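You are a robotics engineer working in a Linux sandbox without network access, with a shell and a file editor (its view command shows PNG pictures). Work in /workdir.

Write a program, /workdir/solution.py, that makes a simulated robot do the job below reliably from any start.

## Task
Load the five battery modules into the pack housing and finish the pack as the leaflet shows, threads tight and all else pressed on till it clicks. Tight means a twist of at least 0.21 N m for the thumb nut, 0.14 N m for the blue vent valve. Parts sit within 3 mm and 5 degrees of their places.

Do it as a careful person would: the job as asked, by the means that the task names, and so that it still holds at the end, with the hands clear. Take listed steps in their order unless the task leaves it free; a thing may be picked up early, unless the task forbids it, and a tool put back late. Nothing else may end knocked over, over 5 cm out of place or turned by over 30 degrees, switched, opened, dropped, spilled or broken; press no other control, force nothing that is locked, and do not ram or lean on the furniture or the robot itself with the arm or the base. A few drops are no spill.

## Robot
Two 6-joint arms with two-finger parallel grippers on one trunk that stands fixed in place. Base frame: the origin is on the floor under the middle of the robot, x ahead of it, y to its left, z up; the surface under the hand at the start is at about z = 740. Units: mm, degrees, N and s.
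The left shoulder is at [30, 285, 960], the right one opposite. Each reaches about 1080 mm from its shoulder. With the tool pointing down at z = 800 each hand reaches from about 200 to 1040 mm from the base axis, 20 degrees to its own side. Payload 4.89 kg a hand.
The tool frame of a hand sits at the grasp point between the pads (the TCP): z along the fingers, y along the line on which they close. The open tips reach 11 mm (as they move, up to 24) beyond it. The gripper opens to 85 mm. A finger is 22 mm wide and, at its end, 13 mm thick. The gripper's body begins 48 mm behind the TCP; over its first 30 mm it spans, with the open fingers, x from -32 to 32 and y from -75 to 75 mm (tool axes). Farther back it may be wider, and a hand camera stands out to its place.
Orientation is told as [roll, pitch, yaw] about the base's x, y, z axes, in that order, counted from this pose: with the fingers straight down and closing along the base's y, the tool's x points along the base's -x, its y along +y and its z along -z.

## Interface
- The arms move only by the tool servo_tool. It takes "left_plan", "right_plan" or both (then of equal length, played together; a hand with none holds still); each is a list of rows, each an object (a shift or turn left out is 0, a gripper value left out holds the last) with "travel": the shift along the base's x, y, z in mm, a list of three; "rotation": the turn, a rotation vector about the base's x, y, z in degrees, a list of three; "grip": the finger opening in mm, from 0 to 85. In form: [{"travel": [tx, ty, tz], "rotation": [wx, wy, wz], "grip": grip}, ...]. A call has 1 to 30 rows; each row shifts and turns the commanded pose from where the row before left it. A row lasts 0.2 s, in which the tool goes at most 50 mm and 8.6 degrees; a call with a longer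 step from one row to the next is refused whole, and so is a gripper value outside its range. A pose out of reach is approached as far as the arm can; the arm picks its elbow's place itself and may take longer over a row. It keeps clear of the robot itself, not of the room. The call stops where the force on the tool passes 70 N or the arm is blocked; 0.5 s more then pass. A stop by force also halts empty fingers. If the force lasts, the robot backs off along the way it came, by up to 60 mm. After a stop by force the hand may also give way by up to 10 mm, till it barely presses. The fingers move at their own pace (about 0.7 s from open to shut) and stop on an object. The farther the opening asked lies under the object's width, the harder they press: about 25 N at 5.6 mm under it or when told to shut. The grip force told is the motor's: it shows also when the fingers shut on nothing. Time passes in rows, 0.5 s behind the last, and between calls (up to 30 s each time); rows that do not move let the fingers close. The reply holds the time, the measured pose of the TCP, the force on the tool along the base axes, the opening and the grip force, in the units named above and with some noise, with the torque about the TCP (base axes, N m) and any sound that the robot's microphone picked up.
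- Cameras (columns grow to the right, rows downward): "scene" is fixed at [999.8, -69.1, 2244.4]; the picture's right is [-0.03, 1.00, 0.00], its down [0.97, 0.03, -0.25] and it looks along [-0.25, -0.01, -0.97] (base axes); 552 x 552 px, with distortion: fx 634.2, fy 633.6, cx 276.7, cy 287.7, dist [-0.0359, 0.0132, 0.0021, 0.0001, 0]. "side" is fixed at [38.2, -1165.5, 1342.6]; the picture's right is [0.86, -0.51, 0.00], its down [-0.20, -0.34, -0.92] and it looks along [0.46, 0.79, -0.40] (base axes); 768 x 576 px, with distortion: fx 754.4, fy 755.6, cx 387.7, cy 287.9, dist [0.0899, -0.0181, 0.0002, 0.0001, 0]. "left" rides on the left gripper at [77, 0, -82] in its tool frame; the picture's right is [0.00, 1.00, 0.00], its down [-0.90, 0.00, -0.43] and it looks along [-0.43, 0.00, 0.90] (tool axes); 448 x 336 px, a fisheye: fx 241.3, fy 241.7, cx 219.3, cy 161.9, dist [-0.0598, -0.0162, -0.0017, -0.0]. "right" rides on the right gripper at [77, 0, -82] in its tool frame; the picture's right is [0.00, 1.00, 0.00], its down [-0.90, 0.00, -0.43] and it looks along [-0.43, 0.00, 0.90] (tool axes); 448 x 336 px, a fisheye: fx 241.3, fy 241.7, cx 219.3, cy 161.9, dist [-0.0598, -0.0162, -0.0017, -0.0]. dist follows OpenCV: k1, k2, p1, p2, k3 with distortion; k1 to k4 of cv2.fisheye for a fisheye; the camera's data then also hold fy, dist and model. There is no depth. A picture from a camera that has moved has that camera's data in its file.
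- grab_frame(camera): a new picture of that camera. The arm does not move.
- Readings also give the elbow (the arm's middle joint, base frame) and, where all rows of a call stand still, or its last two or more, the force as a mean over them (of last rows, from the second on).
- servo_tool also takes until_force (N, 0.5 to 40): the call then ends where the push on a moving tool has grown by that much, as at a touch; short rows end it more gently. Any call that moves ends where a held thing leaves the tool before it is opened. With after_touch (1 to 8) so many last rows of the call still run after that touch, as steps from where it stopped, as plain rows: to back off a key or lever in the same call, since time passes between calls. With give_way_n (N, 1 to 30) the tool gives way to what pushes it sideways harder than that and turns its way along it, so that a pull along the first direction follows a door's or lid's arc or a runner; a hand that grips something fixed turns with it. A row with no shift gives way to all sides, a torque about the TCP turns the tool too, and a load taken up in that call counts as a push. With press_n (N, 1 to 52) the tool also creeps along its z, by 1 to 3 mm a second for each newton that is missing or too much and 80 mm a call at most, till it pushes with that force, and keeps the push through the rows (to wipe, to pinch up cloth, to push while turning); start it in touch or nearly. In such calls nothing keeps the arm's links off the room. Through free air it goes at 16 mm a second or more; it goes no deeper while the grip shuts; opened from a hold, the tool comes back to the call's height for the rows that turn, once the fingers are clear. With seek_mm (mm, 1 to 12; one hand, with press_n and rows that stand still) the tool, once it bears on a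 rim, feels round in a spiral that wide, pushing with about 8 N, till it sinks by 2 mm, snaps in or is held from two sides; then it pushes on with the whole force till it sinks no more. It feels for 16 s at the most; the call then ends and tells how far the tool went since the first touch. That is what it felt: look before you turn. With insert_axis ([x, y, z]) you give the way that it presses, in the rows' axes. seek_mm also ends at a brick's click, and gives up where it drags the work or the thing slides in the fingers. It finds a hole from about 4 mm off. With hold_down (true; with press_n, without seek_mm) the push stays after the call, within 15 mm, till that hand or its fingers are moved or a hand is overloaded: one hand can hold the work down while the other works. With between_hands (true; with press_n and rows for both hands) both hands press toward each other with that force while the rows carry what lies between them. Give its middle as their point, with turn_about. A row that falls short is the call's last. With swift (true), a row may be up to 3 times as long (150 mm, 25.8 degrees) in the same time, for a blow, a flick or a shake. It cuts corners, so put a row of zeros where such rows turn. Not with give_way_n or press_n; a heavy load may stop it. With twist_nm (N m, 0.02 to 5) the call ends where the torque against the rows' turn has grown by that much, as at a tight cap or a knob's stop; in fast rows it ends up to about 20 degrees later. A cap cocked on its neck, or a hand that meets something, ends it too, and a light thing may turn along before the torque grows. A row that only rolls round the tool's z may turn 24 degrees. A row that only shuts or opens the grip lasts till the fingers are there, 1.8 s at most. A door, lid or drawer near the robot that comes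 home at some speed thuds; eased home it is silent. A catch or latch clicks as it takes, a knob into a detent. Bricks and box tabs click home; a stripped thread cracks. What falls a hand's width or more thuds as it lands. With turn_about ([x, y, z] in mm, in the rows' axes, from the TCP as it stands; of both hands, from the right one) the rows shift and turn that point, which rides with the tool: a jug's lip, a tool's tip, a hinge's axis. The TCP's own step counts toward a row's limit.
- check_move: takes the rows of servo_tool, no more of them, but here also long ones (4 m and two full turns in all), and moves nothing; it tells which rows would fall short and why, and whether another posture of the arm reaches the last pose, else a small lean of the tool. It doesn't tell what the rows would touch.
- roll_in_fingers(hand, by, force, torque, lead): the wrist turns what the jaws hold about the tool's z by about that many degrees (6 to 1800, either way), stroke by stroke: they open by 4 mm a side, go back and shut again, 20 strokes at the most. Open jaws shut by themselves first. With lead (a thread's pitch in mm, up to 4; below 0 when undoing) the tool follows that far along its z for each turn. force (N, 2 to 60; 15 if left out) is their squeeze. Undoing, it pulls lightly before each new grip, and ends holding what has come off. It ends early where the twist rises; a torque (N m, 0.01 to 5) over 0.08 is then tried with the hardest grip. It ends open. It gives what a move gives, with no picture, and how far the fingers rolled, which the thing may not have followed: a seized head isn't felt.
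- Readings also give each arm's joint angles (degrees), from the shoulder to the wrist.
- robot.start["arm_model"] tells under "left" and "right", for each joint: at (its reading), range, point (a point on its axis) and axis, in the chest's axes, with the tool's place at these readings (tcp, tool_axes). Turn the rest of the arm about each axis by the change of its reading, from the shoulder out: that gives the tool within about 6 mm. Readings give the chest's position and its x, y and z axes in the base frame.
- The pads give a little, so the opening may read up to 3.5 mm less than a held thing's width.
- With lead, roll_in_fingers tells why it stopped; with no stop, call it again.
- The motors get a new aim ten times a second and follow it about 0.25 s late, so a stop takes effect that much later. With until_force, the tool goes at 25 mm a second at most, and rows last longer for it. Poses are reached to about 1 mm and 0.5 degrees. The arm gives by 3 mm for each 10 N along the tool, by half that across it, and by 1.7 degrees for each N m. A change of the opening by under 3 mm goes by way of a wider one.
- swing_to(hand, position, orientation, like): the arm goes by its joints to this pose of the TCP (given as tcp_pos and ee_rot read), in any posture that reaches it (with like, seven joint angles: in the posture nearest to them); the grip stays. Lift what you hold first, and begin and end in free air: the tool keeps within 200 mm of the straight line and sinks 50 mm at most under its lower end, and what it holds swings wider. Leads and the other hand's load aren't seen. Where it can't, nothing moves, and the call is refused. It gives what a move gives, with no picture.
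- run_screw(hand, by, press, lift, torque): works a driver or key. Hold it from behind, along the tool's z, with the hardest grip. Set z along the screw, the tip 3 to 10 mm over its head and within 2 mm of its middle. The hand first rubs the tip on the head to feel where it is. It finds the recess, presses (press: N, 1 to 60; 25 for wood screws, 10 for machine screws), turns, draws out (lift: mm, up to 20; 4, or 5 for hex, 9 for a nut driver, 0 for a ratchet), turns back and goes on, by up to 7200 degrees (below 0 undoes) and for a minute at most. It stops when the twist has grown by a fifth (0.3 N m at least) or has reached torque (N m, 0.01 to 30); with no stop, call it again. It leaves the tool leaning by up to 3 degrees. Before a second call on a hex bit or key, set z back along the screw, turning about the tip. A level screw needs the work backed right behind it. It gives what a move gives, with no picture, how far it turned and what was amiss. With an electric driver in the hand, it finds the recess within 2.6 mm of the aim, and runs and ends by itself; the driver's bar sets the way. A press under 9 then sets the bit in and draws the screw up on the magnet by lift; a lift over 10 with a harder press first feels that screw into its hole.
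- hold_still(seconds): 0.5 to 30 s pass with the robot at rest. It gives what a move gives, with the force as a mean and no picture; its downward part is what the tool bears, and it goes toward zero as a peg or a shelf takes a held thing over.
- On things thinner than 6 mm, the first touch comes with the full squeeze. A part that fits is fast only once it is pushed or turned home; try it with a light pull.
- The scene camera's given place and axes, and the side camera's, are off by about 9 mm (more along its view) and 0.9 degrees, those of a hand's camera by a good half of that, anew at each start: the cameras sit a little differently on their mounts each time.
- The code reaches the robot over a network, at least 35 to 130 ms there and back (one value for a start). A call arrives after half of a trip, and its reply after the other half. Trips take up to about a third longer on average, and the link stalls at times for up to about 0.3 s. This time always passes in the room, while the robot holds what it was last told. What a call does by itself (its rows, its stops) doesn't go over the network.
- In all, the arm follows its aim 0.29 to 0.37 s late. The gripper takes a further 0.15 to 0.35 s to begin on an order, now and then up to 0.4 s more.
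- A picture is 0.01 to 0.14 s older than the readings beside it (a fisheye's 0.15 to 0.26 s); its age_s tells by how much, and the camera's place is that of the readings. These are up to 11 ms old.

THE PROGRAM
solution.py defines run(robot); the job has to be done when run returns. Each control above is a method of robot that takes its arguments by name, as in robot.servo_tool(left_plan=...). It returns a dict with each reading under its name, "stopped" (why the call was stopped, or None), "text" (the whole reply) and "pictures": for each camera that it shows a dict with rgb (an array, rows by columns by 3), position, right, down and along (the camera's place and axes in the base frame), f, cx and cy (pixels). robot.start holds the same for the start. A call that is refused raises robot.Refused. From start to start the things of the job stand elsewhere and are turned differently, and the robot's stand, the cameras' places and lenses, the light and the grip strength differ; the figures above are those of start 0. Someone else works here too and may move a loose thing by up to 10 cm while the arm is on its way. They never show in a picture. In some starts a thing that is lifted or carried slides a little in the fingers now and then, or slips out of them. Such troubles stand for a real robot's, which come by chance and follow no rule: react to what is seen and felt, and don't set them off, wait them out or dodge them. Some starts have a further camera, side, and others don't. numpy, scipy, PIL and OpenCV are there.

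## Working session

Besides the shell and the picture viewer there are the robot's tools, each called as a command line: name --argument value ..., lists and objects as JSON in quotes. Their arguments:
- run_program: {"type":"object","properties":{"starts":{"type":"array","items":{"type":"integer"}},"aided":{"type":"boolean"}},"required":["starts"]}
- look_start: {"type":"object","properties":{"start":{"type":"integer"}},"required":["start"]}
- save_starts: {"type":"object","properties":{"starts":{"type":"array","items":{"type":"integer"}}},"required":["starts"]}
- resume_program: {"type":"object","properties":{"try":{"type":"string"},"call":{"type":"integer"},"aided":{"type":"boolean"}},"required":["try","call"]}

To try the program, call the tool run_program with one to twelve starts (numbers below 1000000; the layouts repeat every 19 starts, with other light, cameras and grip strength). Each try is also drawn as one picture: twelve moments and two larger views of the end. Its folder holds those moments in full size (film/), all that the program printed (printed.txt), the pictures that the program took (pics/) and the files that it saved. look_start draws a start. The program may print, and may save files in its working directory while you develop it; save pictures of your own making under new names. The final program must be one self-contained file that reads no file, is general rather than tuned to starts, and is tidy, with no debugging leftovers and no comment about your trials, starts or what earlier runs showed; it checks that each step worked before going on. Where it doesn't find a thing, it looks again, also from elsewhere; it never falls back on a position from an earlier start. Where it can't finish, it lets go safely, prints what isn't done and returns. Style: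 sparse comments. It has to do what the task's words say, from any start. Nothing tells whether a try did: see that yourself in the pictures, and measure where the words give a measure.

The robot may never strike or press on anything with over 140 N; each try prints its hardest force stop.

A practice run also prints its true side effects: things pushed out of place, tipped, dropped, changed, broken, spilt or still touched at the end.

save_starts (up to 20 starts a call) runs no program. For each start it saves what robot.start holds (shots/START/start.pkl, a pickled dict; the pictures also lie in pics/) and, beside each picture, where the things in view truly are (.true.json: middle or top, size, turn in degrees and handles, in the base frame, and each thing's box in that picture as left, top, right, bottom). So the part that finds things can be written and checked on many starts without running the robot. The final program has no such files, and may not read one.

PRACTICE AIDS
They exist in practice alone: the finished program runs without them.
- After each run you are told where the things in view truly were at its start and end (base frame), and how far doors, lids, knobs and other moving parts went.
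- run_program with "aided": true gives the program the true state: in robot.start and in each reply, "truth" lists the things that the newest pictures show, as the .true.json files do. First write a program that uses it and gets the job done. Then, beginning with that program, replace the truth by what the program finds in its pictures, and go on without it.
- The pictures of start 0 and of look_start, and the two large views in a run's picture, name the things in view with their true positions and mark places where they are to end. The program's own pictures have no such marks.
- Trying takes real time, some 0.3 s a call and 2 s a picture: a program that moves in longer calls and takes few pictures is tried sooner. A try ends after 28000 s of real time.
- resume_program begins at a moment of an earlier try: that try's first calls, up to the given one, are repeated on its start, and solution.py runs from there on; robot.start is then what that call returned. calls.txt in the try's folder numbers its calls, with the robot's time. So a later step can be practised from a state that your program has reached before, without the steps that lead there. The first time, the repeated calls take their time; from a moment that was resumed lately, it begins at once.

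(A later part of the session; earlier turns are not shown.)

View /workdir/pics/a.png

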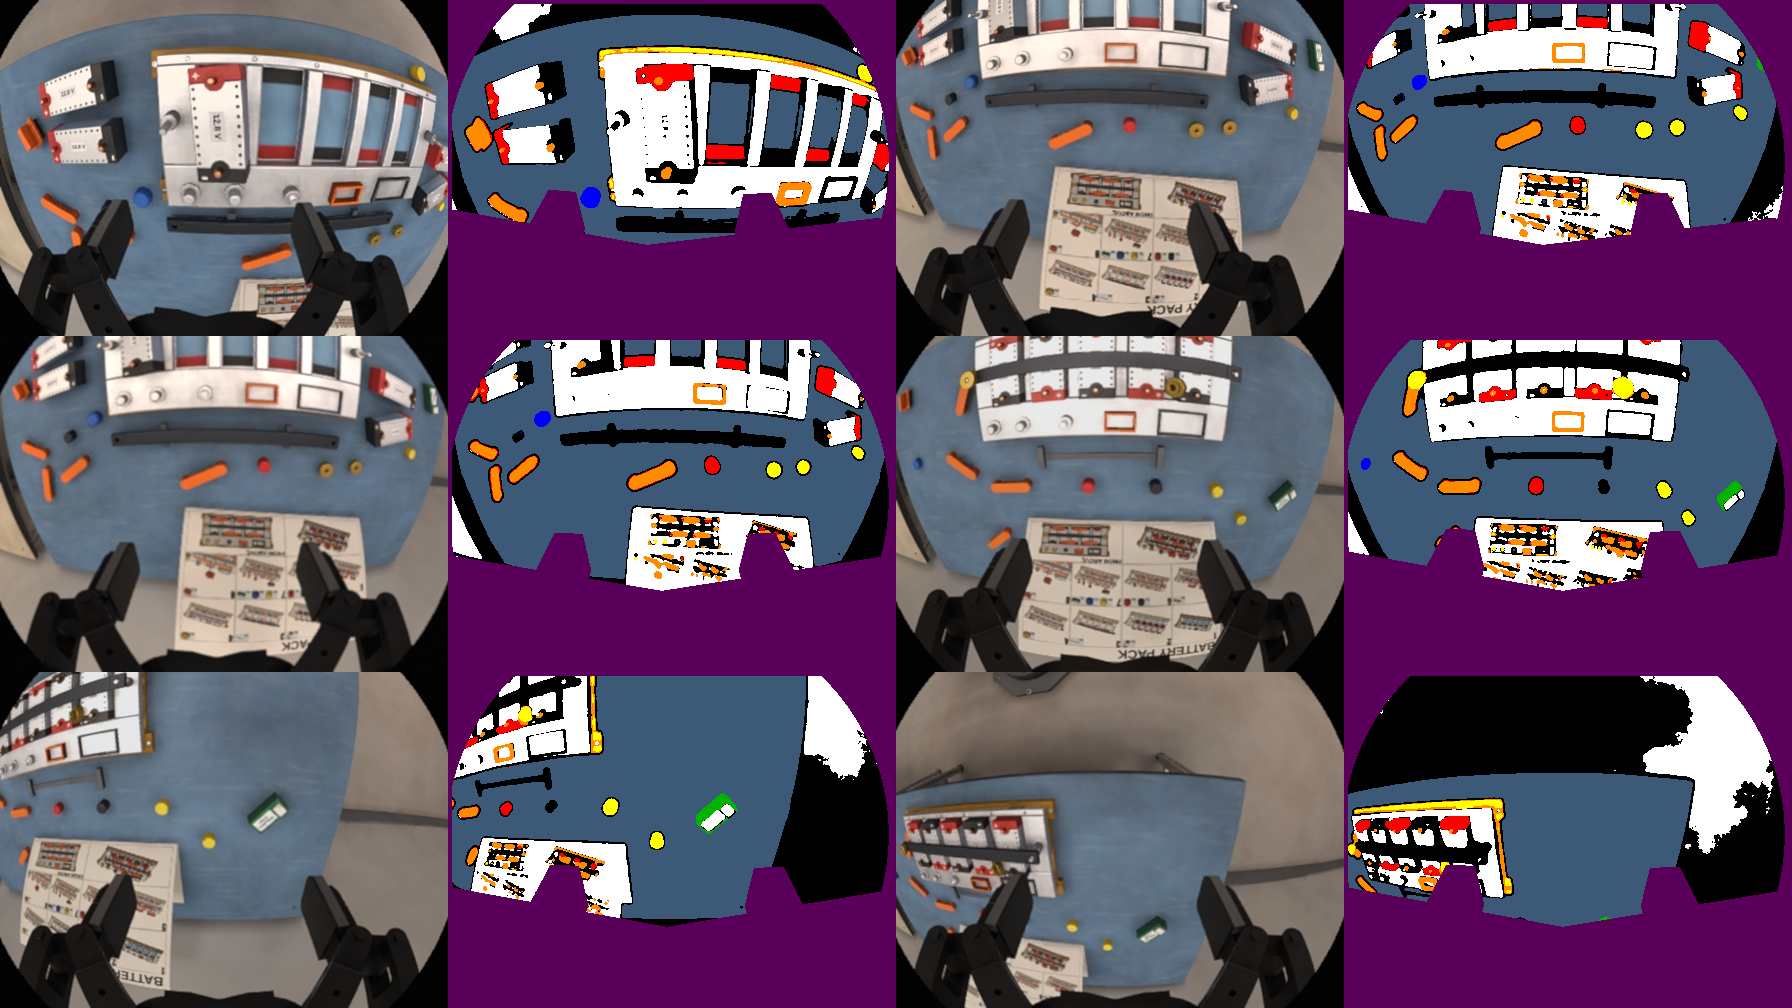

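```bash
cd /workdir; ls; wc -l src/*.py; cat build.sh final.sh; cat src/p1_model.py
```

```text
build.sh
dev
final.sh
pics
runs
shots
solution.py
src
src_v018
src_v024
src_v025
src_v030
start0
   30 src/dev_tail.py
  314 src/p1_model.py
  386 src/p2_vision.py
  159 src/p3_arm.py
  729 src/p4_job.py
 1618 total
#!/bin/sh
cd /workdir; cat src/p[0-9]*.py src/dev_tail.py > solution.py; python -m pyflakes solution.py 2>/dev/null; python -c "import ast;ast.parse(open('solution.py').read())"; wc -l solution.py
#!/bin/sh
cd /workdir; cat src/p[0-9]*.py | grep -v "^ *log(" | grep -v "^ *arm.look()$" > ${1:-solution.py}; python dev/lint.py ${1:-solution.py}; wc -l ${1:-solution.py}
"""Assembles the battery pack in the order of the leaflet.

Poses are 4x4 matrices or [x, y, z, roll, pitch, yaw] in mm and degrees. A hand's frame sits at
its TCP with z toward the wrist; a part's frame sits at the middle of its underside.
"""
import re
from collections import Counter, namedtuple
from dataclasses import dataclass, replace
from functools import cache, cached_property
from itertools import chain, groupby, product
from operator import itemgetter

import cv2
import numpy as np
from scipy.optimize import least_squares
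from scipy.spatial import cKDTree
from scipy.spatial.distance import cdist
from scipy.spatial.transform import Rotation

TABLE = 740.0
SIDES = {'left': 1, 'right': -1}


# ---------------------------------------------------------------- geometry

def frame(x=0, y=0, z=0, roll=0, pitch=0, yaw=0):
    T = np.eye(4)
    T[:3, :3] = Rotation.from_euler('xyz', [roll, pitch, yaw], degrees=True).as_matrix()
    T[:3, 3] = x, y, z
    return T


def numbers(T):
    return np.r_[T[:3, 3], Rotation.from_matrix(T[:3, :3]).as_euler('xyz', degrees=True)]


def apply(T, points):
    return np.asarray(points, float) @ T[:3, :3].T + T[:3, 3]


inv = np.linalg.inv
norm = np.linalg.norm
first = itemgetter(0)


def wrap(angle, period=360):
    return (angle + period / 2) % period - period / 2


def heading(T):
    return np.degrees(np.arctan2(T[1, 0], T[0, 0]))


def tilt(T):
    return np.degrees(np.arccos(np.clip(T[2, 2], -1, 1)))


def box(x0, x1, y0, y1):
    return np.array([[x0, y0], [x1, y0], [x1, y1], [x0, y1]], float)


def plate(half_x, half_y, x=0, y=0):
    return box(x - half_x, x + half_x, y - half_y, y + half_y)


def disc(radius, x=0, y=0):
    a = np.arange(28) * np.pi / 14
    return np.c_[x + radius * np.cos(a), y + radius * np.sin(a)]


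def stadium(half_length, radius):
    a = np.linspace(-np.pi / 2, np.pi / 2, 13)
    end = np.c_[half_length + radius * np.cos(a), radius * np.sin(a)]
    return np.vstack([end, -end])


class Prism(namedtuple('Prism', 'outline z0 z1 colour', defaults=[None])):
    """A convex outline drawn up from z0 to z1."""

    @cached_property
    def points(self):
        """Points along its upper and lower rim."""
        ends = zip(self.outline, np.roll(self.outline, -1, 0))
        rim = np.vstack([np.linspace(a, b, int(norm(b - a) / 7) + 1, endpoint=False) for a, b in ends])
        return np.vstack([np.c_[rim, np.full(len(rim), z)] for z in (self.z1, self.z0)])

    def entry(self, eye, points):
        """Where the rays from eye through points enter it (1 is at the point, inf is a miss)."""
        side = np.roll(self.outline, -1, 0) - self.outline
        normals = np.vstack([np.c_[side[:, 1], -side[:, 0], np.zeros(len(side))], [0, 0, 1], [0, 0, -1]])
        levels = np.r_[(normals[:-2, :2] * self.outline).sum(1), self.z1, -self.z0]
        slope = (points - eye) @ normals.T
        t = (levels - normals @ eye) / np.where(slope == 0, 1e-9, slope)
        near, far = np.where(slope < 0, t, -np.inf).max(1), np.where(slope >= 0, t, np.inf).min(1)
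        return np.where((near < far) & (far > 0), near, np.inf)

    def silhouette(self, eye):
        """Rows of point, tangent and outward direction along its outline as seen from eye."""
        side = np.roll(self.outline, -1, 0) - self.outline
        length = norm(side, axis=1)
        along = side / length[:, None]
        out = np.c_[along[:, 1], -along[:, 0]]
        facing = ((eye[:2] - self.outline) * out).sum(1) > 0
        rows = []
        for i, corner in enumerate(self.outline):
            for z, up, seen in ((self.z1, 1, eye[2] > self.z1), (self.z0, -1, eye[2] < self.z0)):
                if facing[i] != seen:
                    rows += [[*(corner + a * side[i]), z, *along[i], 0, *out[i], up] for a in stations(length[i])]
            if facing[i] != facing[i - 1] and self.z1 - self.z0 > 8:
                rows += [[*corner, self.z0 + a * (self.z1 - self.z0), 0, 0, 1, *(out[i] + out[i - 1]), 0]
                         for a in stations(self.z1 - self.z0)]
        return np.array(rows).reshape(-1, 9)


def stations(length):
    count = max(1, int(length / 2.6))
    at = (np.arange(count) + .5) / count
    return at[1:-1] if count > 2 else at


# ---------------------------------------------------------------- the kit

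# Weights of red, green and blue that make each colour stand out from its surroundings.
CONTRAST = {
    'red': (.8, -.6, -.2), 'orange': (.6, 0, -.8), 'yellow': (.3, .4, -.9), 'brass': (.3, .4, -.9),
    'green': (-.7, .9, -.4), 'blue': (-.7, -.6, 1.1), 'dark': (-.3, -.3, -.4), 'grey': (.3, -.2, -.9),
    'hole': (-.5, -.5, 0), 'white': (.7, .2, 0), 'paper': (.7, .2, 0),
}


@dataclass(eq=False)
class Kind:
    name: str
    prisms: list
    period: float = 0        # it looks the same after this turn; 0 if it is round
    width: float = 0         # between the pads
    tips: float = 0          # height of the fingertips on it
    shifts: tuple = (0,)     # places along it where it may be gripped
    top: float = 0           # height of the face to press on
    rolls: tuple = (90, 180)  # it may come to rest rolled so far about its x
    roll: float = 0
    upright: 'Kind' = None

    def __post_init__(self):
        self.upright = self.upright or self
        self.length = 2 * max(prism.outline[:, 0].max() for prism in self.prisms)
        self.long = self.length > 80
        self.lie = np.eye(4)
        points = np.vstack([prism.points for prism in self.prisms])
        if self.roll:
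            self.lie = frame(roll=self.roll, yaw=0 if self.long else 90) @ frame(z=-self.top / 2)
            heights = apply(self.lie, points)[:, 2]
            self.lie[2, 3] -= heights.min()
            self.width = self.length if not self.long else self.width if self.roll == 180 else self.top
            self.tips, self.top = self.tips * np.ptp(heights) / self.top, np.ptp(heights)
            if self.roll != 180:
                self.period = 360
        self.points = apply(self.lie, points)

    @cached_property
    def tipped(self):
        """The part's other rests, each with a frame of its own on the table and y where the pads close."""
        return [replace(self, roll=roll, rolls=(), shifts=self.shifts if self.long else (0,)) for roll in self.rolls]

    @property
    def righted(self):
        """The rest that one turn toward upright leads to, and its frame in this one's."""
        following = self.upright.tipped[0] if self.roll == 180 else self.upright
        return following, self.lie @ inv(following.lie)

    def edges(self, eye):
        """Rows of point, tangent, outward direction and contrast of the edges seen from eye."""
        rows, eye = [], apply(inv(self.lie), eye)
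        for prism in self.prisms:
            if prism.colour in CONTRAST:
                edge = prism.silhouette(eye)
                for other in self.prisms:
                    if other is not prism:
                        t = other.entry(eye, edge[:, :3] + .5 * edge[:, 6:])
                        edge = edge[t == np.inf if other.colour == prism.colour else t >= 1]
                rows.append(np.c_[edge, np.tile(CONTRAST[prism.colour], (len(edge), 1))])
        return carry_edges(self.lie, np.vstack(rows))


def carry_edges(T, rows):
    return np.c_[apply(T, rows[:, :3]), rows[:, 3:6] @ T[:3, :3].T, rows[:, 6:9] @ T[:3, :3].T, rows[:, 9:]]


def cap(name, radius, height, colour, tips=9):
    prisms = [Prism(disc(radius), 0, height - 2, colour), Prism(disc(radius - 1.2), height - 2, height, colour)]
    if colour == 'yellow':
        prisms.append(Prism(disc(5), height, height + .1, 'solid'))
    prisms.append(Prism(disc(7), -.1, 0, 'hole'))
    return Kind(name, prisms, 0, 2 * radius, tips, top=height)


MODULE = Kind('module', [
    Prism(box(44, 60, -26, 26), 0, 40, 'red'), Prism(box(-60, -44, -26, 26), 0, 40, 'dark'),
    Prism(plate(44, 26), 0, 40), Prism(plate(33, 20), 40, 40.1, 'metal'),
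    Prism(disc(10, 45), 40, 41), Prism(disc(10, -45), 40, 41),
    Prism(disc(3.5, 45), 41, 53), Prism(disc(3.5, -45), 41, 53)], 360, 52, 24, (0, 22, -22, 36, -36), 40, (90, -90))
BAR = Kind('clamp bar', [
    Prism(plate(210, 12), 0, 10, 'grey'), Prism(disc(5, 198), 10, 10.1), Prism(disc(5, -198), 10, 10.1)],
    180, 24, 2.5, top=10, rolls=())
NUT = Kind('thumb nut', [
    Prism(disc(15), 6.7, 19, 'brass'), Prism(disc(9), 0, 6.7, 'brass'),
    Prism(disc(4), 19, 19.1, 'hole'), Prism(disc(4), -.1, 0, 'hole')], 0, 30, 7, top=19)
LINK = Kind('link', [
    Prism(stadium(36, 10.9), 16, 19.8, 'orange'), Prism(plate(26, 7.5), 3, 16, 'orange'),
    *[Prism(disc(10.8, x), 0, 16, 'orange') for x in (-36, 36)],
    *[Prism(disc(5.3, x), -.1, 0, 'hole') for x in (-36, 36)]], 180, 22, 8, (0, 20, -20, 34, -34), 19.8)
RED_COVER = cap('red pole cover', 11.9, 22.2, 'red')
BLACK_COVER = cap('black pole cover', 11.9, 22.2, 'dark')
COOLANT_CAP = cap('coolant cap', 12.3, 22.8, 'yellow')
VALVE = cap('vent valve', 13.9, 20, 'blue', 6)
CONTROLLER = Kind('controller', [
    Prism(plate(35.2, 16.9), 0, 32.2, 'green'), Prism(box(-10.6, 31.6, -11.2, 11.2), 32.2, 32.3, 'white'),
    Prism(box(-31.4, -15.2, -11, 11), 32.2, 38), Prism(box(-31.4, -15.2, -11, 11), 38, 38.1, 'white')],
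    360, 34, 14, (0, 12, -12), 32.3, (90, -90, 180))
PLUG = Kind('service plug', [
    Prism(plate(25.8, 15.8), 15, 21, 'orange'), Prism(plate(21.3, 6.6), 21, 45.3, 'orange'),
    Prism(plate(20, 10.6), 0, 15, 'dark')], 180, 14, 25, top=45.3, rolls=(71, 111))
BAR_REST = 12
STAND = Kind('stand', [Prism(plate(110, 8), 0, 4), *[Prism(plate(8, 25, x), 0, BAR_REST) for x in (-110, 110)]])
LEAFLET = Kind('leaflet', [Prism(box(0, 302, -211, 211), -1, 0, 'paper')], 360)
LEAFLET_SLOPE = 60

# The housing's frame sits on the table under the middle bay, x toward the ports.
BAYS = 72 * np.arange(-2, 3)
RED_END = (-1, 1, -1, 1, -1)
FLOOR, RIM, STUD_Y = 22, 38, 198


class HousingKind(Kind):
    WALLS = [Prism(box(-61, 61, y + 27, y + 45), 0, RIM - .3) for y in (-216, *BAYS)] + [
        Prism(box(61, 123, -213, 213), 0, RIM - .3), Prism(box(-75, -61, -213, 213), 0, RIM - .3)]

    def edges(self, eye):
        rows = []

        def line(a, b, count, out, contrast):
            along = np.subtract(b, a) / norm(np.subtract(b, a))
            rows.extend([*p, *along, *out, *contrast] for p in np.linspace(a, b, count))

        bright = np.full(3, 1 / 3)
        for y, red in zip(BAYS, RED_END):
            for s in (-1, 1):
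                line((39.4 * s, y - 20, FLOOR), (39.4 * s, y + 20, FLOOR), 9, (-s, 0, 0),
                     CONTRAST['red' if s == red else 'dark'])
                if (eye[1] - y) * s > 50:
                    line((-45, y + 28.3 * s, RIM), (45, y + 28.3 * s, RIM), 10, (0, -s, 0), bright)
        for s in (-1, 1):
            line((-52, 213.5 * s, RIM), (112, 213.5 * s, RIM), 25, (0, s, 0), bright)
        line((123.5, -200, RIM), (123.5, 200, RIM), 45, (1, 0, 0), bright)
        rows = np.array(rows)
        for wall in self.WALLS:
            rows = rows[wall.entry(eye, rows[:, :3]) >= 1]
        return rows


HOUSING = HousingKind('housing', [Prism(box(-75, 123.5, -213.5, 213.5), RIM - 1, RIM, 'white')] + [
    prism for y, red in zip(BAYS, RED_END) for prism in (
        Prism(plate(61, 28, 0, y), RIM, RIM + .1), Prism(plate(9, 22, 48 * red, y), FLOOR, FLOOR + .1, 'red'),
        Prism(plate(36, 20, 0, y), FLOOR, FLOOR + .1, 'table'))], 360)
HOUSING_SOLID = Kind('housing', [
    Prism(box(-74, 123.5, -213.5, 213.5), 0, RIM), Prism(box(-81.5, 131.5, -220.5, 220.5), 0, 14),
    *[Prism(plate(61, 8, 0, y + 36), FLOOR, RIM) for y in BAYS[:-1]],
    *[Prism(plate(20, 228, x), 0, 14.5) for x in (-61.5, 111.5)],
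    *[Prism(disc(r, 0, s * STUD_Y), RIM, z) for s in (-1, 1) for r, z in ((4, 89), (9, 60))],
    *[Prism(disc(7, 99, y), RIM, 60) for y in (-182, -125, -50)]])

# A step's part ends with its underside at x, y, z in the housing's frame and first meets its seat at the
# height entry. drag is the force that it may meet on the way in, press the push that it gets on its top.
# It is let go at release over its place: on top of its thread, or where the fingers would meet a stud.
Step = namedtuple('Step', 'kind x y z yaw entry drag press twist release', defaults=[5.5, 22, 0, 0])
JOB = [
    *[Step(MODULE, 0, y, FLOOR, 90 - 90 * red, RIM, 2, 6, release=7 * (abs(y) > 100)) for y, red in zip(BAYS, RED_END)],
    Step(BAR, 0, 0, 62, 90, 89, 2, 6),
    *[Step(NUT, 0, y, 72, 0, 89, press=4, twist=.21, release=7.6) for y in (-STUD_Y, STUD_Y)],
    *[Step(LINK, x, y, 62.7, 90, 75) for x, y in ((-45, -108), (45, -36), (-45, 36), (45, 108))],
    Step(RED_COVER, -45, 144, 62.5, 0, 75), Step(BLACK_COVER, 45, -144, 62.5, 0, 75),
    *[Step(COOLANT_CAP, 99, y, 42.5, 0, 57.5) for y in (-182, -125)],
    Step(VALVE, 99, -50, 53.2, 0, 63, press=4, twist=.14, release=4.5),
    Step(CONTROLLER, 99, 135, 38, 90, 45), Step(PLUG, 99, 35, 39, 90, 51)]
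THREAD_PITCH = 1.25


# ---------------------------------------------------------------- the gripper

def tip_reach(opening):
    return np.interp(opening, [0, 12, 24, 36, 52, 70, 85], [23.8, 24.1, 24.1, 22.9, 20.7, 16.1, 11])


def gripper_boxes(opening):
    """Rows of x0, x1, y0, y1 and the lowest z, for one half of the hand (y > 0)."""
    pad, tip = opening / 2, -tip_reach(opening)
    return np.array([[-11, 11, pad, pad + 13, tip], [-14, 14, pad, pad + 30, tip + 39],
                     [-18, 18, 12, 75, 29], [-36, 36, 0, 75, 47], [-102, 0, 0, 26, 64], [-62, 62, 0, 62, 170]])


def clearance(hand, opening, points):
    """The least gap between the points and the gripper, or the space above it."""
    x, y, z = apply(inv(hand), points).T[:, :, None]
    x0, x1, y0, y1, low = gripper_boxes(opening).T
    return np.maximum.reduce([x0 - x, x - x1, y0 - abs(y), abs(y) - y1, low - z]).min(initial=99)


def lowest_point(hand, opening):
    corners = [(x, y, low) for x0, x1, _, y1, low in gripper_boxes(opening) for x in (x0, x1) for y in (-y1, y1)]
    return apply(hand, corners)[:, 2].min()


CAMERA_MOUNT = np.eye(4)
CAMERA_MOUNT[:3] = np.c_[frame(pitch=-25.54)[:3, :3] @ [[0, 1, 0], [1, 0, 0], [0, 0, -1]], [-77, 0, 82]]
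```

```bash
cd /workdir; cat src/p2_vision.py
```

```text
# ---------------------------------------------------------------- pictures

class View:
    """A picture of a hand's fisheye camera, with the hand's pose and opening."""

    def __init__(self, camera, picture, correction, hand, opening):
        self.camera, self.hand = camera, hand
        self.pose = hand @ CAMERA_MOUNT @ correction
        self.rgb = np.array(picture['rgb'], np.float32) + 3
        self.focus = np.array([picture['f'], picture['fy']])
        self.centre = np.array([picture['cx'], picture['cy']])
        self.dist = picture['dist']
        self.usable = self.find_usable(opening)
        self.rgb *= 110 / self.table_colour()

    @property
    def eye(self):
        return self.pose[:3, 3]

    def project(self, points):
        q = (points - self.eye) @ self.pose[:3, :3]
        r = np.hypot(q[..., 0], q[..., 1])
        angle = np.minimum(np.arctan2(r, q[..., 2]), 1.45)
        scale = angle * np.polyval([*self.dist[3::-1], 1], angle ** 2) / np.maximum(r, 1e-9)
        return q[..., :2] * scale[..., None] * self.focus + self.centre

    def find_usable(self, opening):
        mask = np.zeros(self.rgb.shape[:2], np.uint8)
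        mask[3:-3, 3:-3] = 1
        rows, columns = np.indices(mask.shape)
        mask[np.hypot(columns - self.centre[0], rows - self.centre[1]) > 222] = 0
        for (x0, x1, y0, y1, low), s in product(gripper_boxes(opening)[:4], (-1, 1)):
            solid = Prism(box(x0 - 1, x1 + 1, s * y0, s * (y1 + 2)), low - 1, 70)
            outline = self.project(apply(self.hand, solid.points))
            cv2.fillConvexPoly(mask, cv2.convexHull(outline.round().astype(np.int32)), 0)
        return cv2.erode(mask, np.ones((3, 3), np.uint8))

    def table_colour(self):
        """The table is the large bluish surface; all colours are told relative to it."""
        rgb = cv2.blur(self.rgb, (5, 5))
        rgb = rgb[(self.usable > 0) & (rgb.max(2) > 45)]
        blueness = np.log(rgb[:, 2] / rgb[:, 0])
        return np.median(rgb[abs(blueness - np.percentile(blueness, 88)) < .1], 0)

    def sample(self, image, pixels, method=cv2.INTER_LINEAR):
        return cv2.remap(image, pixels.astype(np.float32), None, method)

    def measure(self, edges, span):
        """Finds each edge near where it should be: pixel, normal, and whether it was seen."""
        point, along, out, contrast = np.split(edges, 4, 1)
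        pixel = self.project(point)
        along = self.project(point + .2 * along) - pixel
        along /= norm(along, axis=1, keepdims=True) + 1e-12
        normal = along[:, ::-1] * [-1, 1]
        normal *= np.sign(((self.project(point + .2 * out) - pixel) * normal).sum(1))[:, None]
        steps = np.arange(-span - 1, span + 1.01, .5)
        line = pixel[:, None] + steps[:, None] * normal[:, None]
        colours = sum(self.sample(self.rgb, line + k * along[:, None], cv2.INTER_CUBIC) for k in (-1, 0, 1)) / 3
        profile = (colours * contrast[:, None]).sum(2)
        fall = profile[:, :-2] - profile[:, 2:]
        a, b, c, steps = fall[:, :-2], fall[:, 1:-1], fall[:, 2:], steps[2:-2]
        peaks = np.where((b >= a) & (b >= c), b, 0)
        best = np.arange(len(point)), np.argmax(peaks * np.exp(-.5 * (steps / span) ** 2), 1)
        offset = steps[best[1]] + .25 * (a[best] - c[best]) / np.minimum(a[best] - 2 * b[best] + c[best], -1e-6)
        return pixel + normal * offset[:, None], normal, peaks[best] > 4.5

    def sight(self, kind, pose, span):
        """The model's edge points that were found, their pixels and normals, and how many were to be expected."""
        local = kind.edges(apply(inv(pose), self.eye))
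        edges = carry_edges(pose, local)
        shown = self.visible(edges[:, :3]) if len(edges) else np.zeros(0, bool)
        if shown.sum() < 10:
            return np.zeros((0, 3)), *np.zeros((2, 0, 2)), .4 * len(local)
        pixels, normals, seen = self.measure(edges[shown], span)
        return local[shown][seen, :3], pixels[seen], normals[seen], max(shown.sum(), .4 * len(local))

    def visible(self, points):
        return self.sample(self.usable, self.project(points)[None], cv2.INTER_NEAREST)[0] > 0

    def colours(self):
        """Masks of the colours, judged against the table's colour nearby."""
        rgb = cv2.GaussianBlur(self.rgb, (0, 0), .6)
        relative = np.log(rgb / 110)
        plain = np.float32(self.usable * (np.ptp(relative, axis=2) < .15) * (abs(relative.mean(2)) < .6))
        table = (cv2.GaussianBlur(rgb * plain[..., None], (0, 0), 16) + .03 * 110) / (
            cv2.GaussianBlur(plain, (0, 0), 16)[..., None] + .03)
        r, g, b = np.moveaxis(np.log(rgb / table), -1, 0)
        warm, cool, light = r - g - .16, b - g + .13, np.maximum(np.maximum(r, g), b)
        strength, hue = np.hypot(warm, cool), np.degrees(np.arctan2(cool, warm))

        def within(low, high, least=.27):
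            return ((hue - low) % 360 < high - low) & (strength > least)

        is_ = {'red': within(-23, 30, .35), 'orange': within(-62, -23), 'yellow': within(-112, -62),
               'green': within(-185, -112, .2), 'blue': (b - g > .13) & (b - r > .13)}
        coloured = is_['red'] | is_['orange'] | is_['yellow'] | is_['green'] | is_['blue']
        is_['white'] = is_['metal'] = ~coloured & (r > .42) & (strength < .27)
        is_['dark'] = is_['grey'] = ~coloured & ~is_['white'] & ((r - b > .125) | (light < -.8))
        is_['table'] = ~coloured & ~is_['white'] & ~is_['dark']
        is_['brass'] = within(-112, -52) | is_['white']
        is_['paper'] = is_['white'] | is_['yellow'] | is_['orange']
        is_['hole'] = cv2.morphologyEx(r.copy(), cv2.MORPH_BLACKHAT, disc_kernel(11)) > .15
        is_['solid'] = ~is_['hole']
        return is_


Fit = namedtuple('Fit', 'pose quality points pixels normals')
ON_TABLE = (30, 30, 0, 0, 0, 20)
STRAY = .35          # trust in a mere patch of colour


def fit(views, kind, pose, freedom=ON_TABLE, spans=(6, 4, 3, 2, 2), axes=np.eye(4)):
    """Moves the model till its edges lie on the pictures'; freedom is its leeway along and about axes."""
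    freedom = np.array(freedom, float)
    free = np.flatnonzero(freedom)
    pivot = frame(*apply(pose, [0, 0, kind.top / 2]))
    pivot[:3, :3] = axes[:3, :3]
    start, shift = inv(pivot) @ pose, np.zeros(6)

    def moved(by):
        return pivot @ frame(*by) @ start

    def misfit(by):
        return np.concatenate([((view.project(apply(moved(by), at)) - pixel) * normal).sum(1)
                               for view, at, pixel, normal in zip(views, points, pixels, normals)])

    for span in spans:
        points, pixels, normals, expected = zip(*(view.sight(kind, moved(shift), span) for view in views))
        error = misfit(shift)
        if len(error) < 5:
            return Fit(moved(shift), 0, np.zeros((0, 3)), *np.zeros((2, 0, 2)))
        slope = np.array([(misfit(shift + 1e-3 * np.eye(6)[k]) - error) / 1e-3 for k in free]).T
        prior, step = 1 / freedom[free] ** 2, np.zeros(len(free))
        for _ in range(12):
            weighted = slope.T / (1 + ((error + slope @ step) / (.2 * span)) ** 2)
            step = -np.linalg.solve(weighted @ slope + np.diag(prior), weighted @ error + prior * shift[free])
        shift[free] += step
    close = abs(error + slope @ step) < .8
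    points, pixels, normals = (np.vstack(rows)[close] for rows in (points, pixels, normals))
    return Fit(moved(shift), close.sum() / sum(expected), points, pixels, normals)


class Plan:
    """A picture's colours laid out on a level plane, in which the models are sought."""
    CELL = 2.0
    CORNER = np.array([250.0, -800.0])
    SHAPE = (600, 800)

    def __init__(self, view, table=TABLE):
        self.view, self.table, self.level = view, table, table + 15
        grid = np.moveaxis(np.indices(self.SHAPE), 0, -1) * self.CELL + self.CORNER
        points = np.dstack([grid, np.full(self.SHAPE, self.level)])
        pixels = view.project(points)
        near = norm(grid - view.eye[:2], axis=2) < min(420, 1.6 * (view.eye[2] - self.level))
        self.open = view.sample(view.usable, pixels, cv2.INTER_NEAREST) * near.astype(np.float32)
        self.maps = {name: view.sample(np.float32(mask), pixels) for name, mask in view.colours().items()}
        self.tabletop = self.find_tabletop()

    def find_tabletop(self):
        _, labels, stats, _ = cv2.connectedComponentsWithStats(
            cv2.erode(np.uint8(self.maps['table'] * self.open > .5), disc_kernel(2)))
        wide = 1 + np.flatnonzero(stats[1:, 4] > .25 * stats[1:, 4].max(initial=0))
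        hull = np.zeros(self.SHAPE, np.uint8)
        if len(wide):
            cv2.fillConvexPoly(hull, cv2.convexHull(cv2.findNonZero(np.uint8(np.isin(labels, wide)))), 1)
        return hull

    def cells(self, points):
        eye = self.view.eye
        scale = (eye[2] - self.level) / np.maximum(eye[2] - points[:, 2:], 30)
        return (eye[:2] + (points[:, :2] - eye[:2]) * scale - self.CORNER) / self.CELL

    def draw(self, image, corner, pose, prism, value):
        outline = self.cells(apply(pose, prism.points))[:, ::-1] - corner[::-1]
        cv2.fillConvexPoly(image, cv2.convexHull((outline * 16).round().astype(np.int32)), value, shift=4)

    def shadow(self, part):
        mask = np.zeros(self.SHAPE, np.uint8)
        for prism in part.kind.prisms:
            self.draw(mask, np.zeros(2), part.pose @ part.kind.lie, prism, 1)
        return mask

    def cover(self, part):
        """Takes what this part explains out of the search."""
        self.open *= 1 - cv2.dilate(self.shadow(part), np.ones((5, 5), np.uint8))

    def shares(self, part):
        """How much of the part's place is open to view, and how much of it shows bare table."""
        place = self.shadow(part) > 0
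        if not place.any():
            return 0, 0
        return self.open[place].mean(), (self.open * self.maps['table'])[place].mean()

    def match(self, kind, pose, reach):
        """The best score of the model within reach (mm) of this pose, and its pose there."""
        cells = self.cells(apply(pose, kind.points))
        corner = np.floor(cells.min(0)).astype(int) - 5
        size = np.ceil(cells.max(0)).astype(int) + 6 - corner
        slack = int(reach / self.CELL)
        low, high = corner - slack, corner + size + slack
        if size.max() > 500 or (high <= 0).any() or (low >= self.SHAPE).any():
            return -1, pose
        model = pose @ kind.lie
        eye = apply(inv(model), self.view.eye)
        order = range(len(kind.prisms))
        if kind is not HOUSING:
            order = sorted(order, key=lambda i: (kind.prisms[i].z1 * np.sign(eye[2] - kind.upright.top / 2),
                                                 -norm(kind.prisms[i].outline.mean(0) - eye[:2])))
        picture = np.zeros(size, np.uint8)
        names = [None, *sorted({prism.colour for prism in kind.prisms if prism.colour})]
        for i in order:
            self.draw(picture, corner, model, kind.prisms[i], 1 + names.index(kind.prisms[i].colour))
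        body = (picture > 0).astype(np.uint8)
        ring = cv2.dilate(body, disc_kernel(4)) - cv2.dilate(body, disc_kernel(2))

        def window(image):
            inside = image[max(low[0], 0):high[0], max(low[1], 0):high[1]]
            before = np.maximum(-low, 0)
            return np.pad(inside, np.c_[before, high - low - before - inside.shape])

        open_ = window(self.open)

        def share(name, region, least):
            region = np.float32(region)
            return cv2.matchTemplate(window(self.maps[name]) * open_, region, cv2.TM_CCORR) / np.maximum(
                cv2.matchTemplate(open_, region, cv2.TM_CCORR), least * region.sum() + 1e-3)

        score = weights = 0
        for k, name in enumerate(names):
            region = picture == k + 1
            if name and region.any():
                score = score + share(name, region, .7) * region.sum() ** .5
                weights += region.sum() ** .5
        score = score / max(weights, 1) * (.25 + .75 * share('table', ring, .35))
        best = np.unravel_index(np.argmax(score), score.shape)
        shift = (np.array(best) - slack) * self.CELL
        height = apply(pose, [0, 0, kind.top / 2])[2]
        shift *= (self.view.eye[2] - height) / (self.view.eye[2] - self.level)
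        return score[best], frame(*shift) @ pose

    def blobs(self, name, least):
        """Middle and extent (mm) of the patches of a colour."""
        mask = np.uint8(self.maps[name] * self.open * self.tabletop > .5)
        mask = cv2.morphologyEx(mask, cv2.MORPH_OPEN, disc_kernel(1))
        _, _, stats, middles = cv2.connectedComponentsWithStats(mask)
        return [(middle[::-1] * self.CELL + self.CORNER, max(stat[2:4]) * self.CELL)
                for stat, middle in zip(stats[1:], middles[1:]) if stat[4] * self.CELL ** 2 > least]

    def strays(self, kind, known):
        """A part of this kind for each patch of its colour that nothing known explains."""
        open_ = self.open.copy()
        for part in known:
            self.cover(part)
        blobs = self.blobs(kind.prisms[0].colour, 2000 if kind is BAR else 150)
        self.open = open_
        return [Part(kind, frame(*middle, self.table), STRAY) for middle, _ in blobs]

    def search(self, kind, poses, reach):
        score, pose = max((self.match(kind, pose, reach) for pose in poses), key=first)
        return self.match(kind, pose, 8) if score > 0 else (score, pose)

    def offers(self, kind):
        """Poses of this kind that would explain one of the patches of its colour."""
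        key = kind.prisms[0]
        base = frame(*-apply(kind.lie, key.points).mean(0)[:2], self.table + (BAR_REST if kind is BAR else 0))
        turns = np.arange(0, kind.period or 1, 3 if kind is BAR else 12)
        for middle, extent in self.blobs(key.colour, .3 * cv2.contourArea(np.float32(key.outline))):
            poses = [frame(*middle, yaw=yaw) @ base for yaw in turns]
            score, pose = self.search(kind, poses, min(extent / 2, 60) + 6)
            if score > .6:
                spans = (5, 3, 2, 2) if self.view.eye[2] < self.table + 350 else (3, 2, 2)
                result = fit([self.view], kind, pose, (4, 4, 0, 0, 0, 6 * bool(kind.period)), spans)
                if result.quality > .4:
                    yield Part(kind, result.pose, score * result.quality), score

    def find_parts(self, kinds):
        """The parts that stand on the table; large ones explain a patch before small ones."""
        def rank(offer):
            # Seen at a slant, a nut's face can pass for a cap, but a cap not for a nut.
            return -offer[0].trust * (1.5 if offer[0].kind is NUT else 1)

        found = []
        for group in ([kind for kind in kinds if kind.length > 60], [kind for kind in kinds if kind.length <= 60]):
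            for _ in range(3):
                count = len(found)
                offers = [offer for kind in group for offer in self.offers(kind)]
                for part, score in sorted(offers, key=rank):
                    if self.match(part.kind, part.pose, 2)[0] > max(.58, score - .15):
                        found.append(part)
                        self.cover(part)
                if len(found) == count:
                    break
        return found


def find_housing(view, table):
    """How well the housing fits the picture, and its pose."""
    plan = Plan(view, table)
    _, pose = plan.search(HOUSING, [frame(600, 0, table, yaw=yaw) for yaw in range(-40, 41, 4)], 330)
    _, pose = plan.search(HOUSING, [pose @ frame(yaw=yaw) for yaw in (-2, -1, 0, 1, 2)], 20)
    return fit([view], HOUSING, pose, (8, 8, 8, 1, 1, 2)).quality, pose


def find_leaflet(view, table):
    """The same for the leaflet, which has paper inside its rim and table around its foot."""
    colours, options = view.colours(), []
    inside = Prism(box(10, 292, -201, 201), 0, 0).points[::8]
    outside = Prism(box(-14, 316, -225, 225), 0, 0).points[::5]
    places = np.mgrid[700:1150:10, -350:350:10, 0:1].reshape(3, -1).T
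    for yaw in range(-36, 37, 3):
        pose = frame(z=table, pitch=-LEAFLET_SLOPE, yaw=yaw)
        paper, around = (view.sample(colours[name] * view.usable, view.project(places[:, None] + apply(pose, points)))
                         for name, points in (('paper', inside), ('table', outside[outside[:, 0] < 120])))
        score = paper.mean(1) * around.mean(1)
        options.append((score.max(), frame(*places[score.argmax()]) @ pose))
    found = fit([view], LEAFLET, max(options, key=first)[1], spans=(8, 6, 4, 3, 2))
    return found.quality, found.pose


def identify(views, part, others, table):
    """The part in the rest and pose that fit several views best, or None."""
    kind, found = part.kind.upright, []
    plans = [Plan(view, table) for view in views]
    for plan, other in product(plans, others):
        plan.cover(other)
    for rest in (kind, *kind.tipped):
        turns = range(-15, 15, 3) if kind is BAR else (-10, 0, 10) if rest.period else (0,)
        freedom = (4, 4, 8, 0, 2, 4) if kind is BAR else (4, 4, 0, 0, 0, 10 * bool(rest.period))
        for yaw in range(0, rest.period or 1, 30):
            poses = [frame(*part.xy, table + BAR_REST / 2 * (kind is BAR), yaw=yaw + turn) for turn in turns]
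            score, pose = max((plan.search(rest, poses, min(kind.length / 2, 60) + 15) for plan in plans), key=first)
            if score > .3:
                result = fit(views, rest, pose, freedom, (8, 6, 4, 3, 2, 2), pose)
                found.append((result.quality, Part(rest, result.pose, .3 + .7 * result.quality)))
    quality, part = max(found, key=first, default=(0, None))
    return part if quality > .35 else None


def calibrate(views, housing):
    """The housing's pose and the corrections of the cameras' mounts that fit all views best."""
    cameras = sorted({view.camera for view in views})
    start = numbers(housing)
    leeway = np.r_[50, 50, 1.5, 5, [6, 6, 6, .6, .6, .6] * len(cameras)]

    def unpack(x):
        corrections = {camera: frame(*x[4 + 6 * k:10 + 6 * k]) for k, camera in enumerate(cameras)}
        for view in views:
            view.pose = view.hand @ CAMERA_MOUNT @ corrections[view.camera]
        return frame(*start[:3] + x[:3], yaw=start[5] + x[3]), corrections

    def misfit(x):
        pose, _ = unpack(x)
        errors = np.concatenate([((view.project(apply(pose, found.points)) - found.pixels) * found.normals).sum(1)
                                 for view, found in zip(views, fits) if found.quality > .3])
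        return np.r_[errors / (1 + (errors / .6) ** 2) ** .25, x / leeway]

    guesses = [Plan(view).search(HOUSING, [housing @ frame(yaw=yaw) for yaw in (-2, 0, 2)], 50)[1] for view in views]
    fits = [fit([view], HOUSING, guess, (8, 8, 8, 1, 1, 2)) for view, guess in zip(views, guesses)]
    x = np.zeros(len(leeway))
    for spans in ((6, 4, 2), (3, 2), (2,), (2,)):
        x = least_squares(misfit, x, x_scale=leeway, max_nfev=25).x
        housing, corrections = unpack(x)
        slack = np.array([1, 1, 1, .2, .2, .2]) * (2 if len(spans) > 1 else .05)
        fits = [fit([view], HOUSING, housing, slack, spans) for view in views]
    return housing, corrections, [found.quality for found in fits]


def disc_kernel(radius):
    return cv2.getStructuringElement(cv2.MORPH_ELLIPSE, (2 * radius + 1,) * 2)


@dataclass(eq=False)
class Part:
    kind: Kind
    pose: np.ndarray
    trust: float = 1

    @property
    def xy(self):
        return self.pose[:2, 3]

    @property
    def points(self):
        return apply(self.pose, self.kind.points)
```

```bash
cd /workdir; cat src/p3_arm.py
```

```text
# ---------------------------------------------------------------- the arms

UP = np.array([0, 0, 1, 0, 0, 0.])
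WRIST, WRIST_OFFSET, ARM_OFFSET = 242, 100, 134


class Trouble(Exception):
    """A step didn't go as it should."""


class Arm:
    """One arm. Its aim is where its rows have sent it, with a yaw that counts whole turns."""

    def __init__(self, robot, name):
        self.robot, self.name, self.side = robot, name, SIDES[name]
        self.reply = robot.start
        self.shoulder = np.add(robot.start['chest position'], robot.start['arm_model'][name]['point'][0])
        self.correction = np.eye(4)
        self.held, self.clicked = None, False
        self.sync()

    def read(self, key):
        return np.array(self.reply[f'{self.name}_{key}'], float)

    @property
    def measured(self):
        joints, angles = self.read('joint angles'), self.read('ee_rot')
        angles[2] += 360 * round((self.side * (joints[6] - joints[0]) - angles[2]) / 360)
        return np.r_[self.read('tcp_pos'), angles]

    @property
    def pose(self):
        return frame(*self.measured)

    @property
    def opening(self):
        return float(self.read('grip_width'))

    @property
    def wrench(self):
        return np.r_[self.read('force'), self.read('moment')]

    @property
    def turn(self):
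        return self.posture(self.pose)[2]

    def grips(self, width):
        return abs(self.opening - width) < 3.5 and self.read('grasp_force') > 5

    def sync(self):
        self.aim, self.doubt = self.measured, 1

    def posture(self, hand):
        """Stretch of the arm, its azimuth, the turn of the last joint, and points on wrist and forearm."""
        axis = hand[:3, 2]
        wrist = hand[:3, 3] + WRIST * axis
        dx, dy, _ = wrist - self.shoulder
        azimuth = np.arctan2(dy, dx) + self.side * np.arcsin(min(1, ARM_OFFSET / np.hypot(dx, dy)))
        lateral = np.array([-np.sin(azimuth), np.cos(azimuth), 0])
        outward = np.cross(lateral, axis) / norm(np.cross(lateral, axis))
        knuckle = wrist - WRIST_OFFSET * outward
        forearm = knuckle + self.side * ARM_OFFSET * lateral
        turn = np.arctan2(np.cross(outward, hand[:3, 0]) @ axis, outward @ hand[:3, 0])
        span = self.shoulder - forearm
        links = [wrist, knuckle, forearm, forearm + .15 * span, forearm + .3 * span]
        return norm(span), np.degrees(azimuth), np.degrees(turn), np.array(links)

    def reaches(self, hand):
        stretch, azimuth, turn, _ = self.posture(hand)
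        sideways = (frame(yaw=-azimuth) @ hand)[1, 2]
        return stretch < 808 and abs(turn) < 163 and abs(sideways) < .85 and self.side * hand[1, 3] > -290

    def unwound(self, hand):
        _, azimuth, turn, _ = self.posture(hand)
        goal = numbers(hand)
        goal[5] += 360 * round((azimuth + turn - goal[5]) / 360)
        return goal

    def play(self, rows, **options):
        try:
            self.reply = self.robot.servo_tool(**{f'{self.name}_plan': rows}, **options)
        except self.robot.Refused as refusal:
            raise Trouble(refusal) from refusal
        for sound in re.findall(r'\b(snap|pop)\b', self.reply['text']):
            self.clicked = sound == 'snap'
        return self.reply['stopped']

    def rest(self, rows=3):
        self.play([{}] * rows)

    def grip(self, opening):
        self.play([{'grip': float(np.clip(opening, 0, 85))}])

    def go(self, goal, pace=45, rest=0, grip=None, **options):
        """Goes straight to goal; tells whether a touch that was asked for ended the way."""
        change = goal - self.aim
        count = int(np.ceil(max(norm(change[:3]) / pace, abs(change[3:]).sum() / 8.4, 1)))
        poses = [frame(*at[:3].round(1), *at[3:]) for at in np.linspace(self.aim, goal, count + 1)]
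        rows = [{'travel': (b - a)[:3, 3].tolist(),
                 'rotation': Rotation.from_matrix((b @ inv(a))[:3, :3]).as_rotvec(degrees=True).tolist()}
                for a, b in zip(poses, poses[1:])] + [{}] * rest
        if grip is not None:
            rows[0]['grip'] = float(np.clip(grip, 0, 85))
        for begin in range(0, len(rows), 30):
            if self.play(rows[begin:begin + 30], **options):
                if 'until_force' in options and 'as was asked' in self.reply['text']:
                    self.aim = np.r_[goal[:2], self.measured[2], goal[3:]]
                    return True
                self.sync()
                raise Trouble(self.reply['stopped'])
        self.aim = np.array(goal, float)
        self.doubt += min(.5, norm(change[:3]) / 500 + norm(change[3:]) / 200)
        if norm((self.aim - self.measured)[:2]) > 10 or norm((self.aim - self.measured)[3:]) > 6:
            self.sync()
            raise Trouble('the arm fell short')
        return False

    def go_level(self, z, **options):
        return self.go(np.r_[self.aim[:2], z, self.aim[3:]], **options)

    def trim(self):
        """Corrects the aim by a share of the error at rest in free air."""
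        gain = self.doubt / (self.doubt + 1)
        self.aim = self.aim + gain * (self.measured - self.aim)
        self.doubt = self.doubt * (1 - gain) + .02

    def line_up(self, goal):
        """Comes down to goal in trimmed steps; returns the mean wrench on the way."""
        wrenches = []
        for height in (9, 6, 3, 0):
            self.go(goal + height * UP, pace=20, rest=2)
            self.trim()
            wrenches.append(self.wrench)
        return np.mean(wrenches, 0)

    def twirl(self, angle, sink=0, rest=0, **options):
        """Turns about the upright axis; tells whether a twist that was asked for ended the turn."""
        count = int(abs(angle) / 20) + 1
        levels = np.linspace(self.aim[2], self.aim[2] - sink, count + 1).round(1)
        rows = [{'rotation': [0, 0, float(angle / count)], 'travel': [0, 0, float(z)]} for z in np.diff(levels)]
        if self.play(rows + [{}] * rest, **options):
            self.sync()
            if 'torque grew' not in self.reply['text']:
                raise Trouble(self.reply['stopped'])
            return True
        self.aim = self.aim + [0, 0, -sink, 0, 0, angle]
        return False

    def look(self):
        self.rest(2)
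        picture = self.robot.grab_frame(camera=self.name)['pictures'][self.name]
        return View(self.name, picture, self.correction, self.pose, self.opening)

    def facing(self, point, distance, roll, pitch, yaw):
        """The hand's pose in which its camera looks at point."""
        turn = frame(0, 0, 0, roll, pitch, yaw)
        return frame(*point - apply(turn @ CAMERA_MOUNT, [0, 0, distance])) @ turn
```

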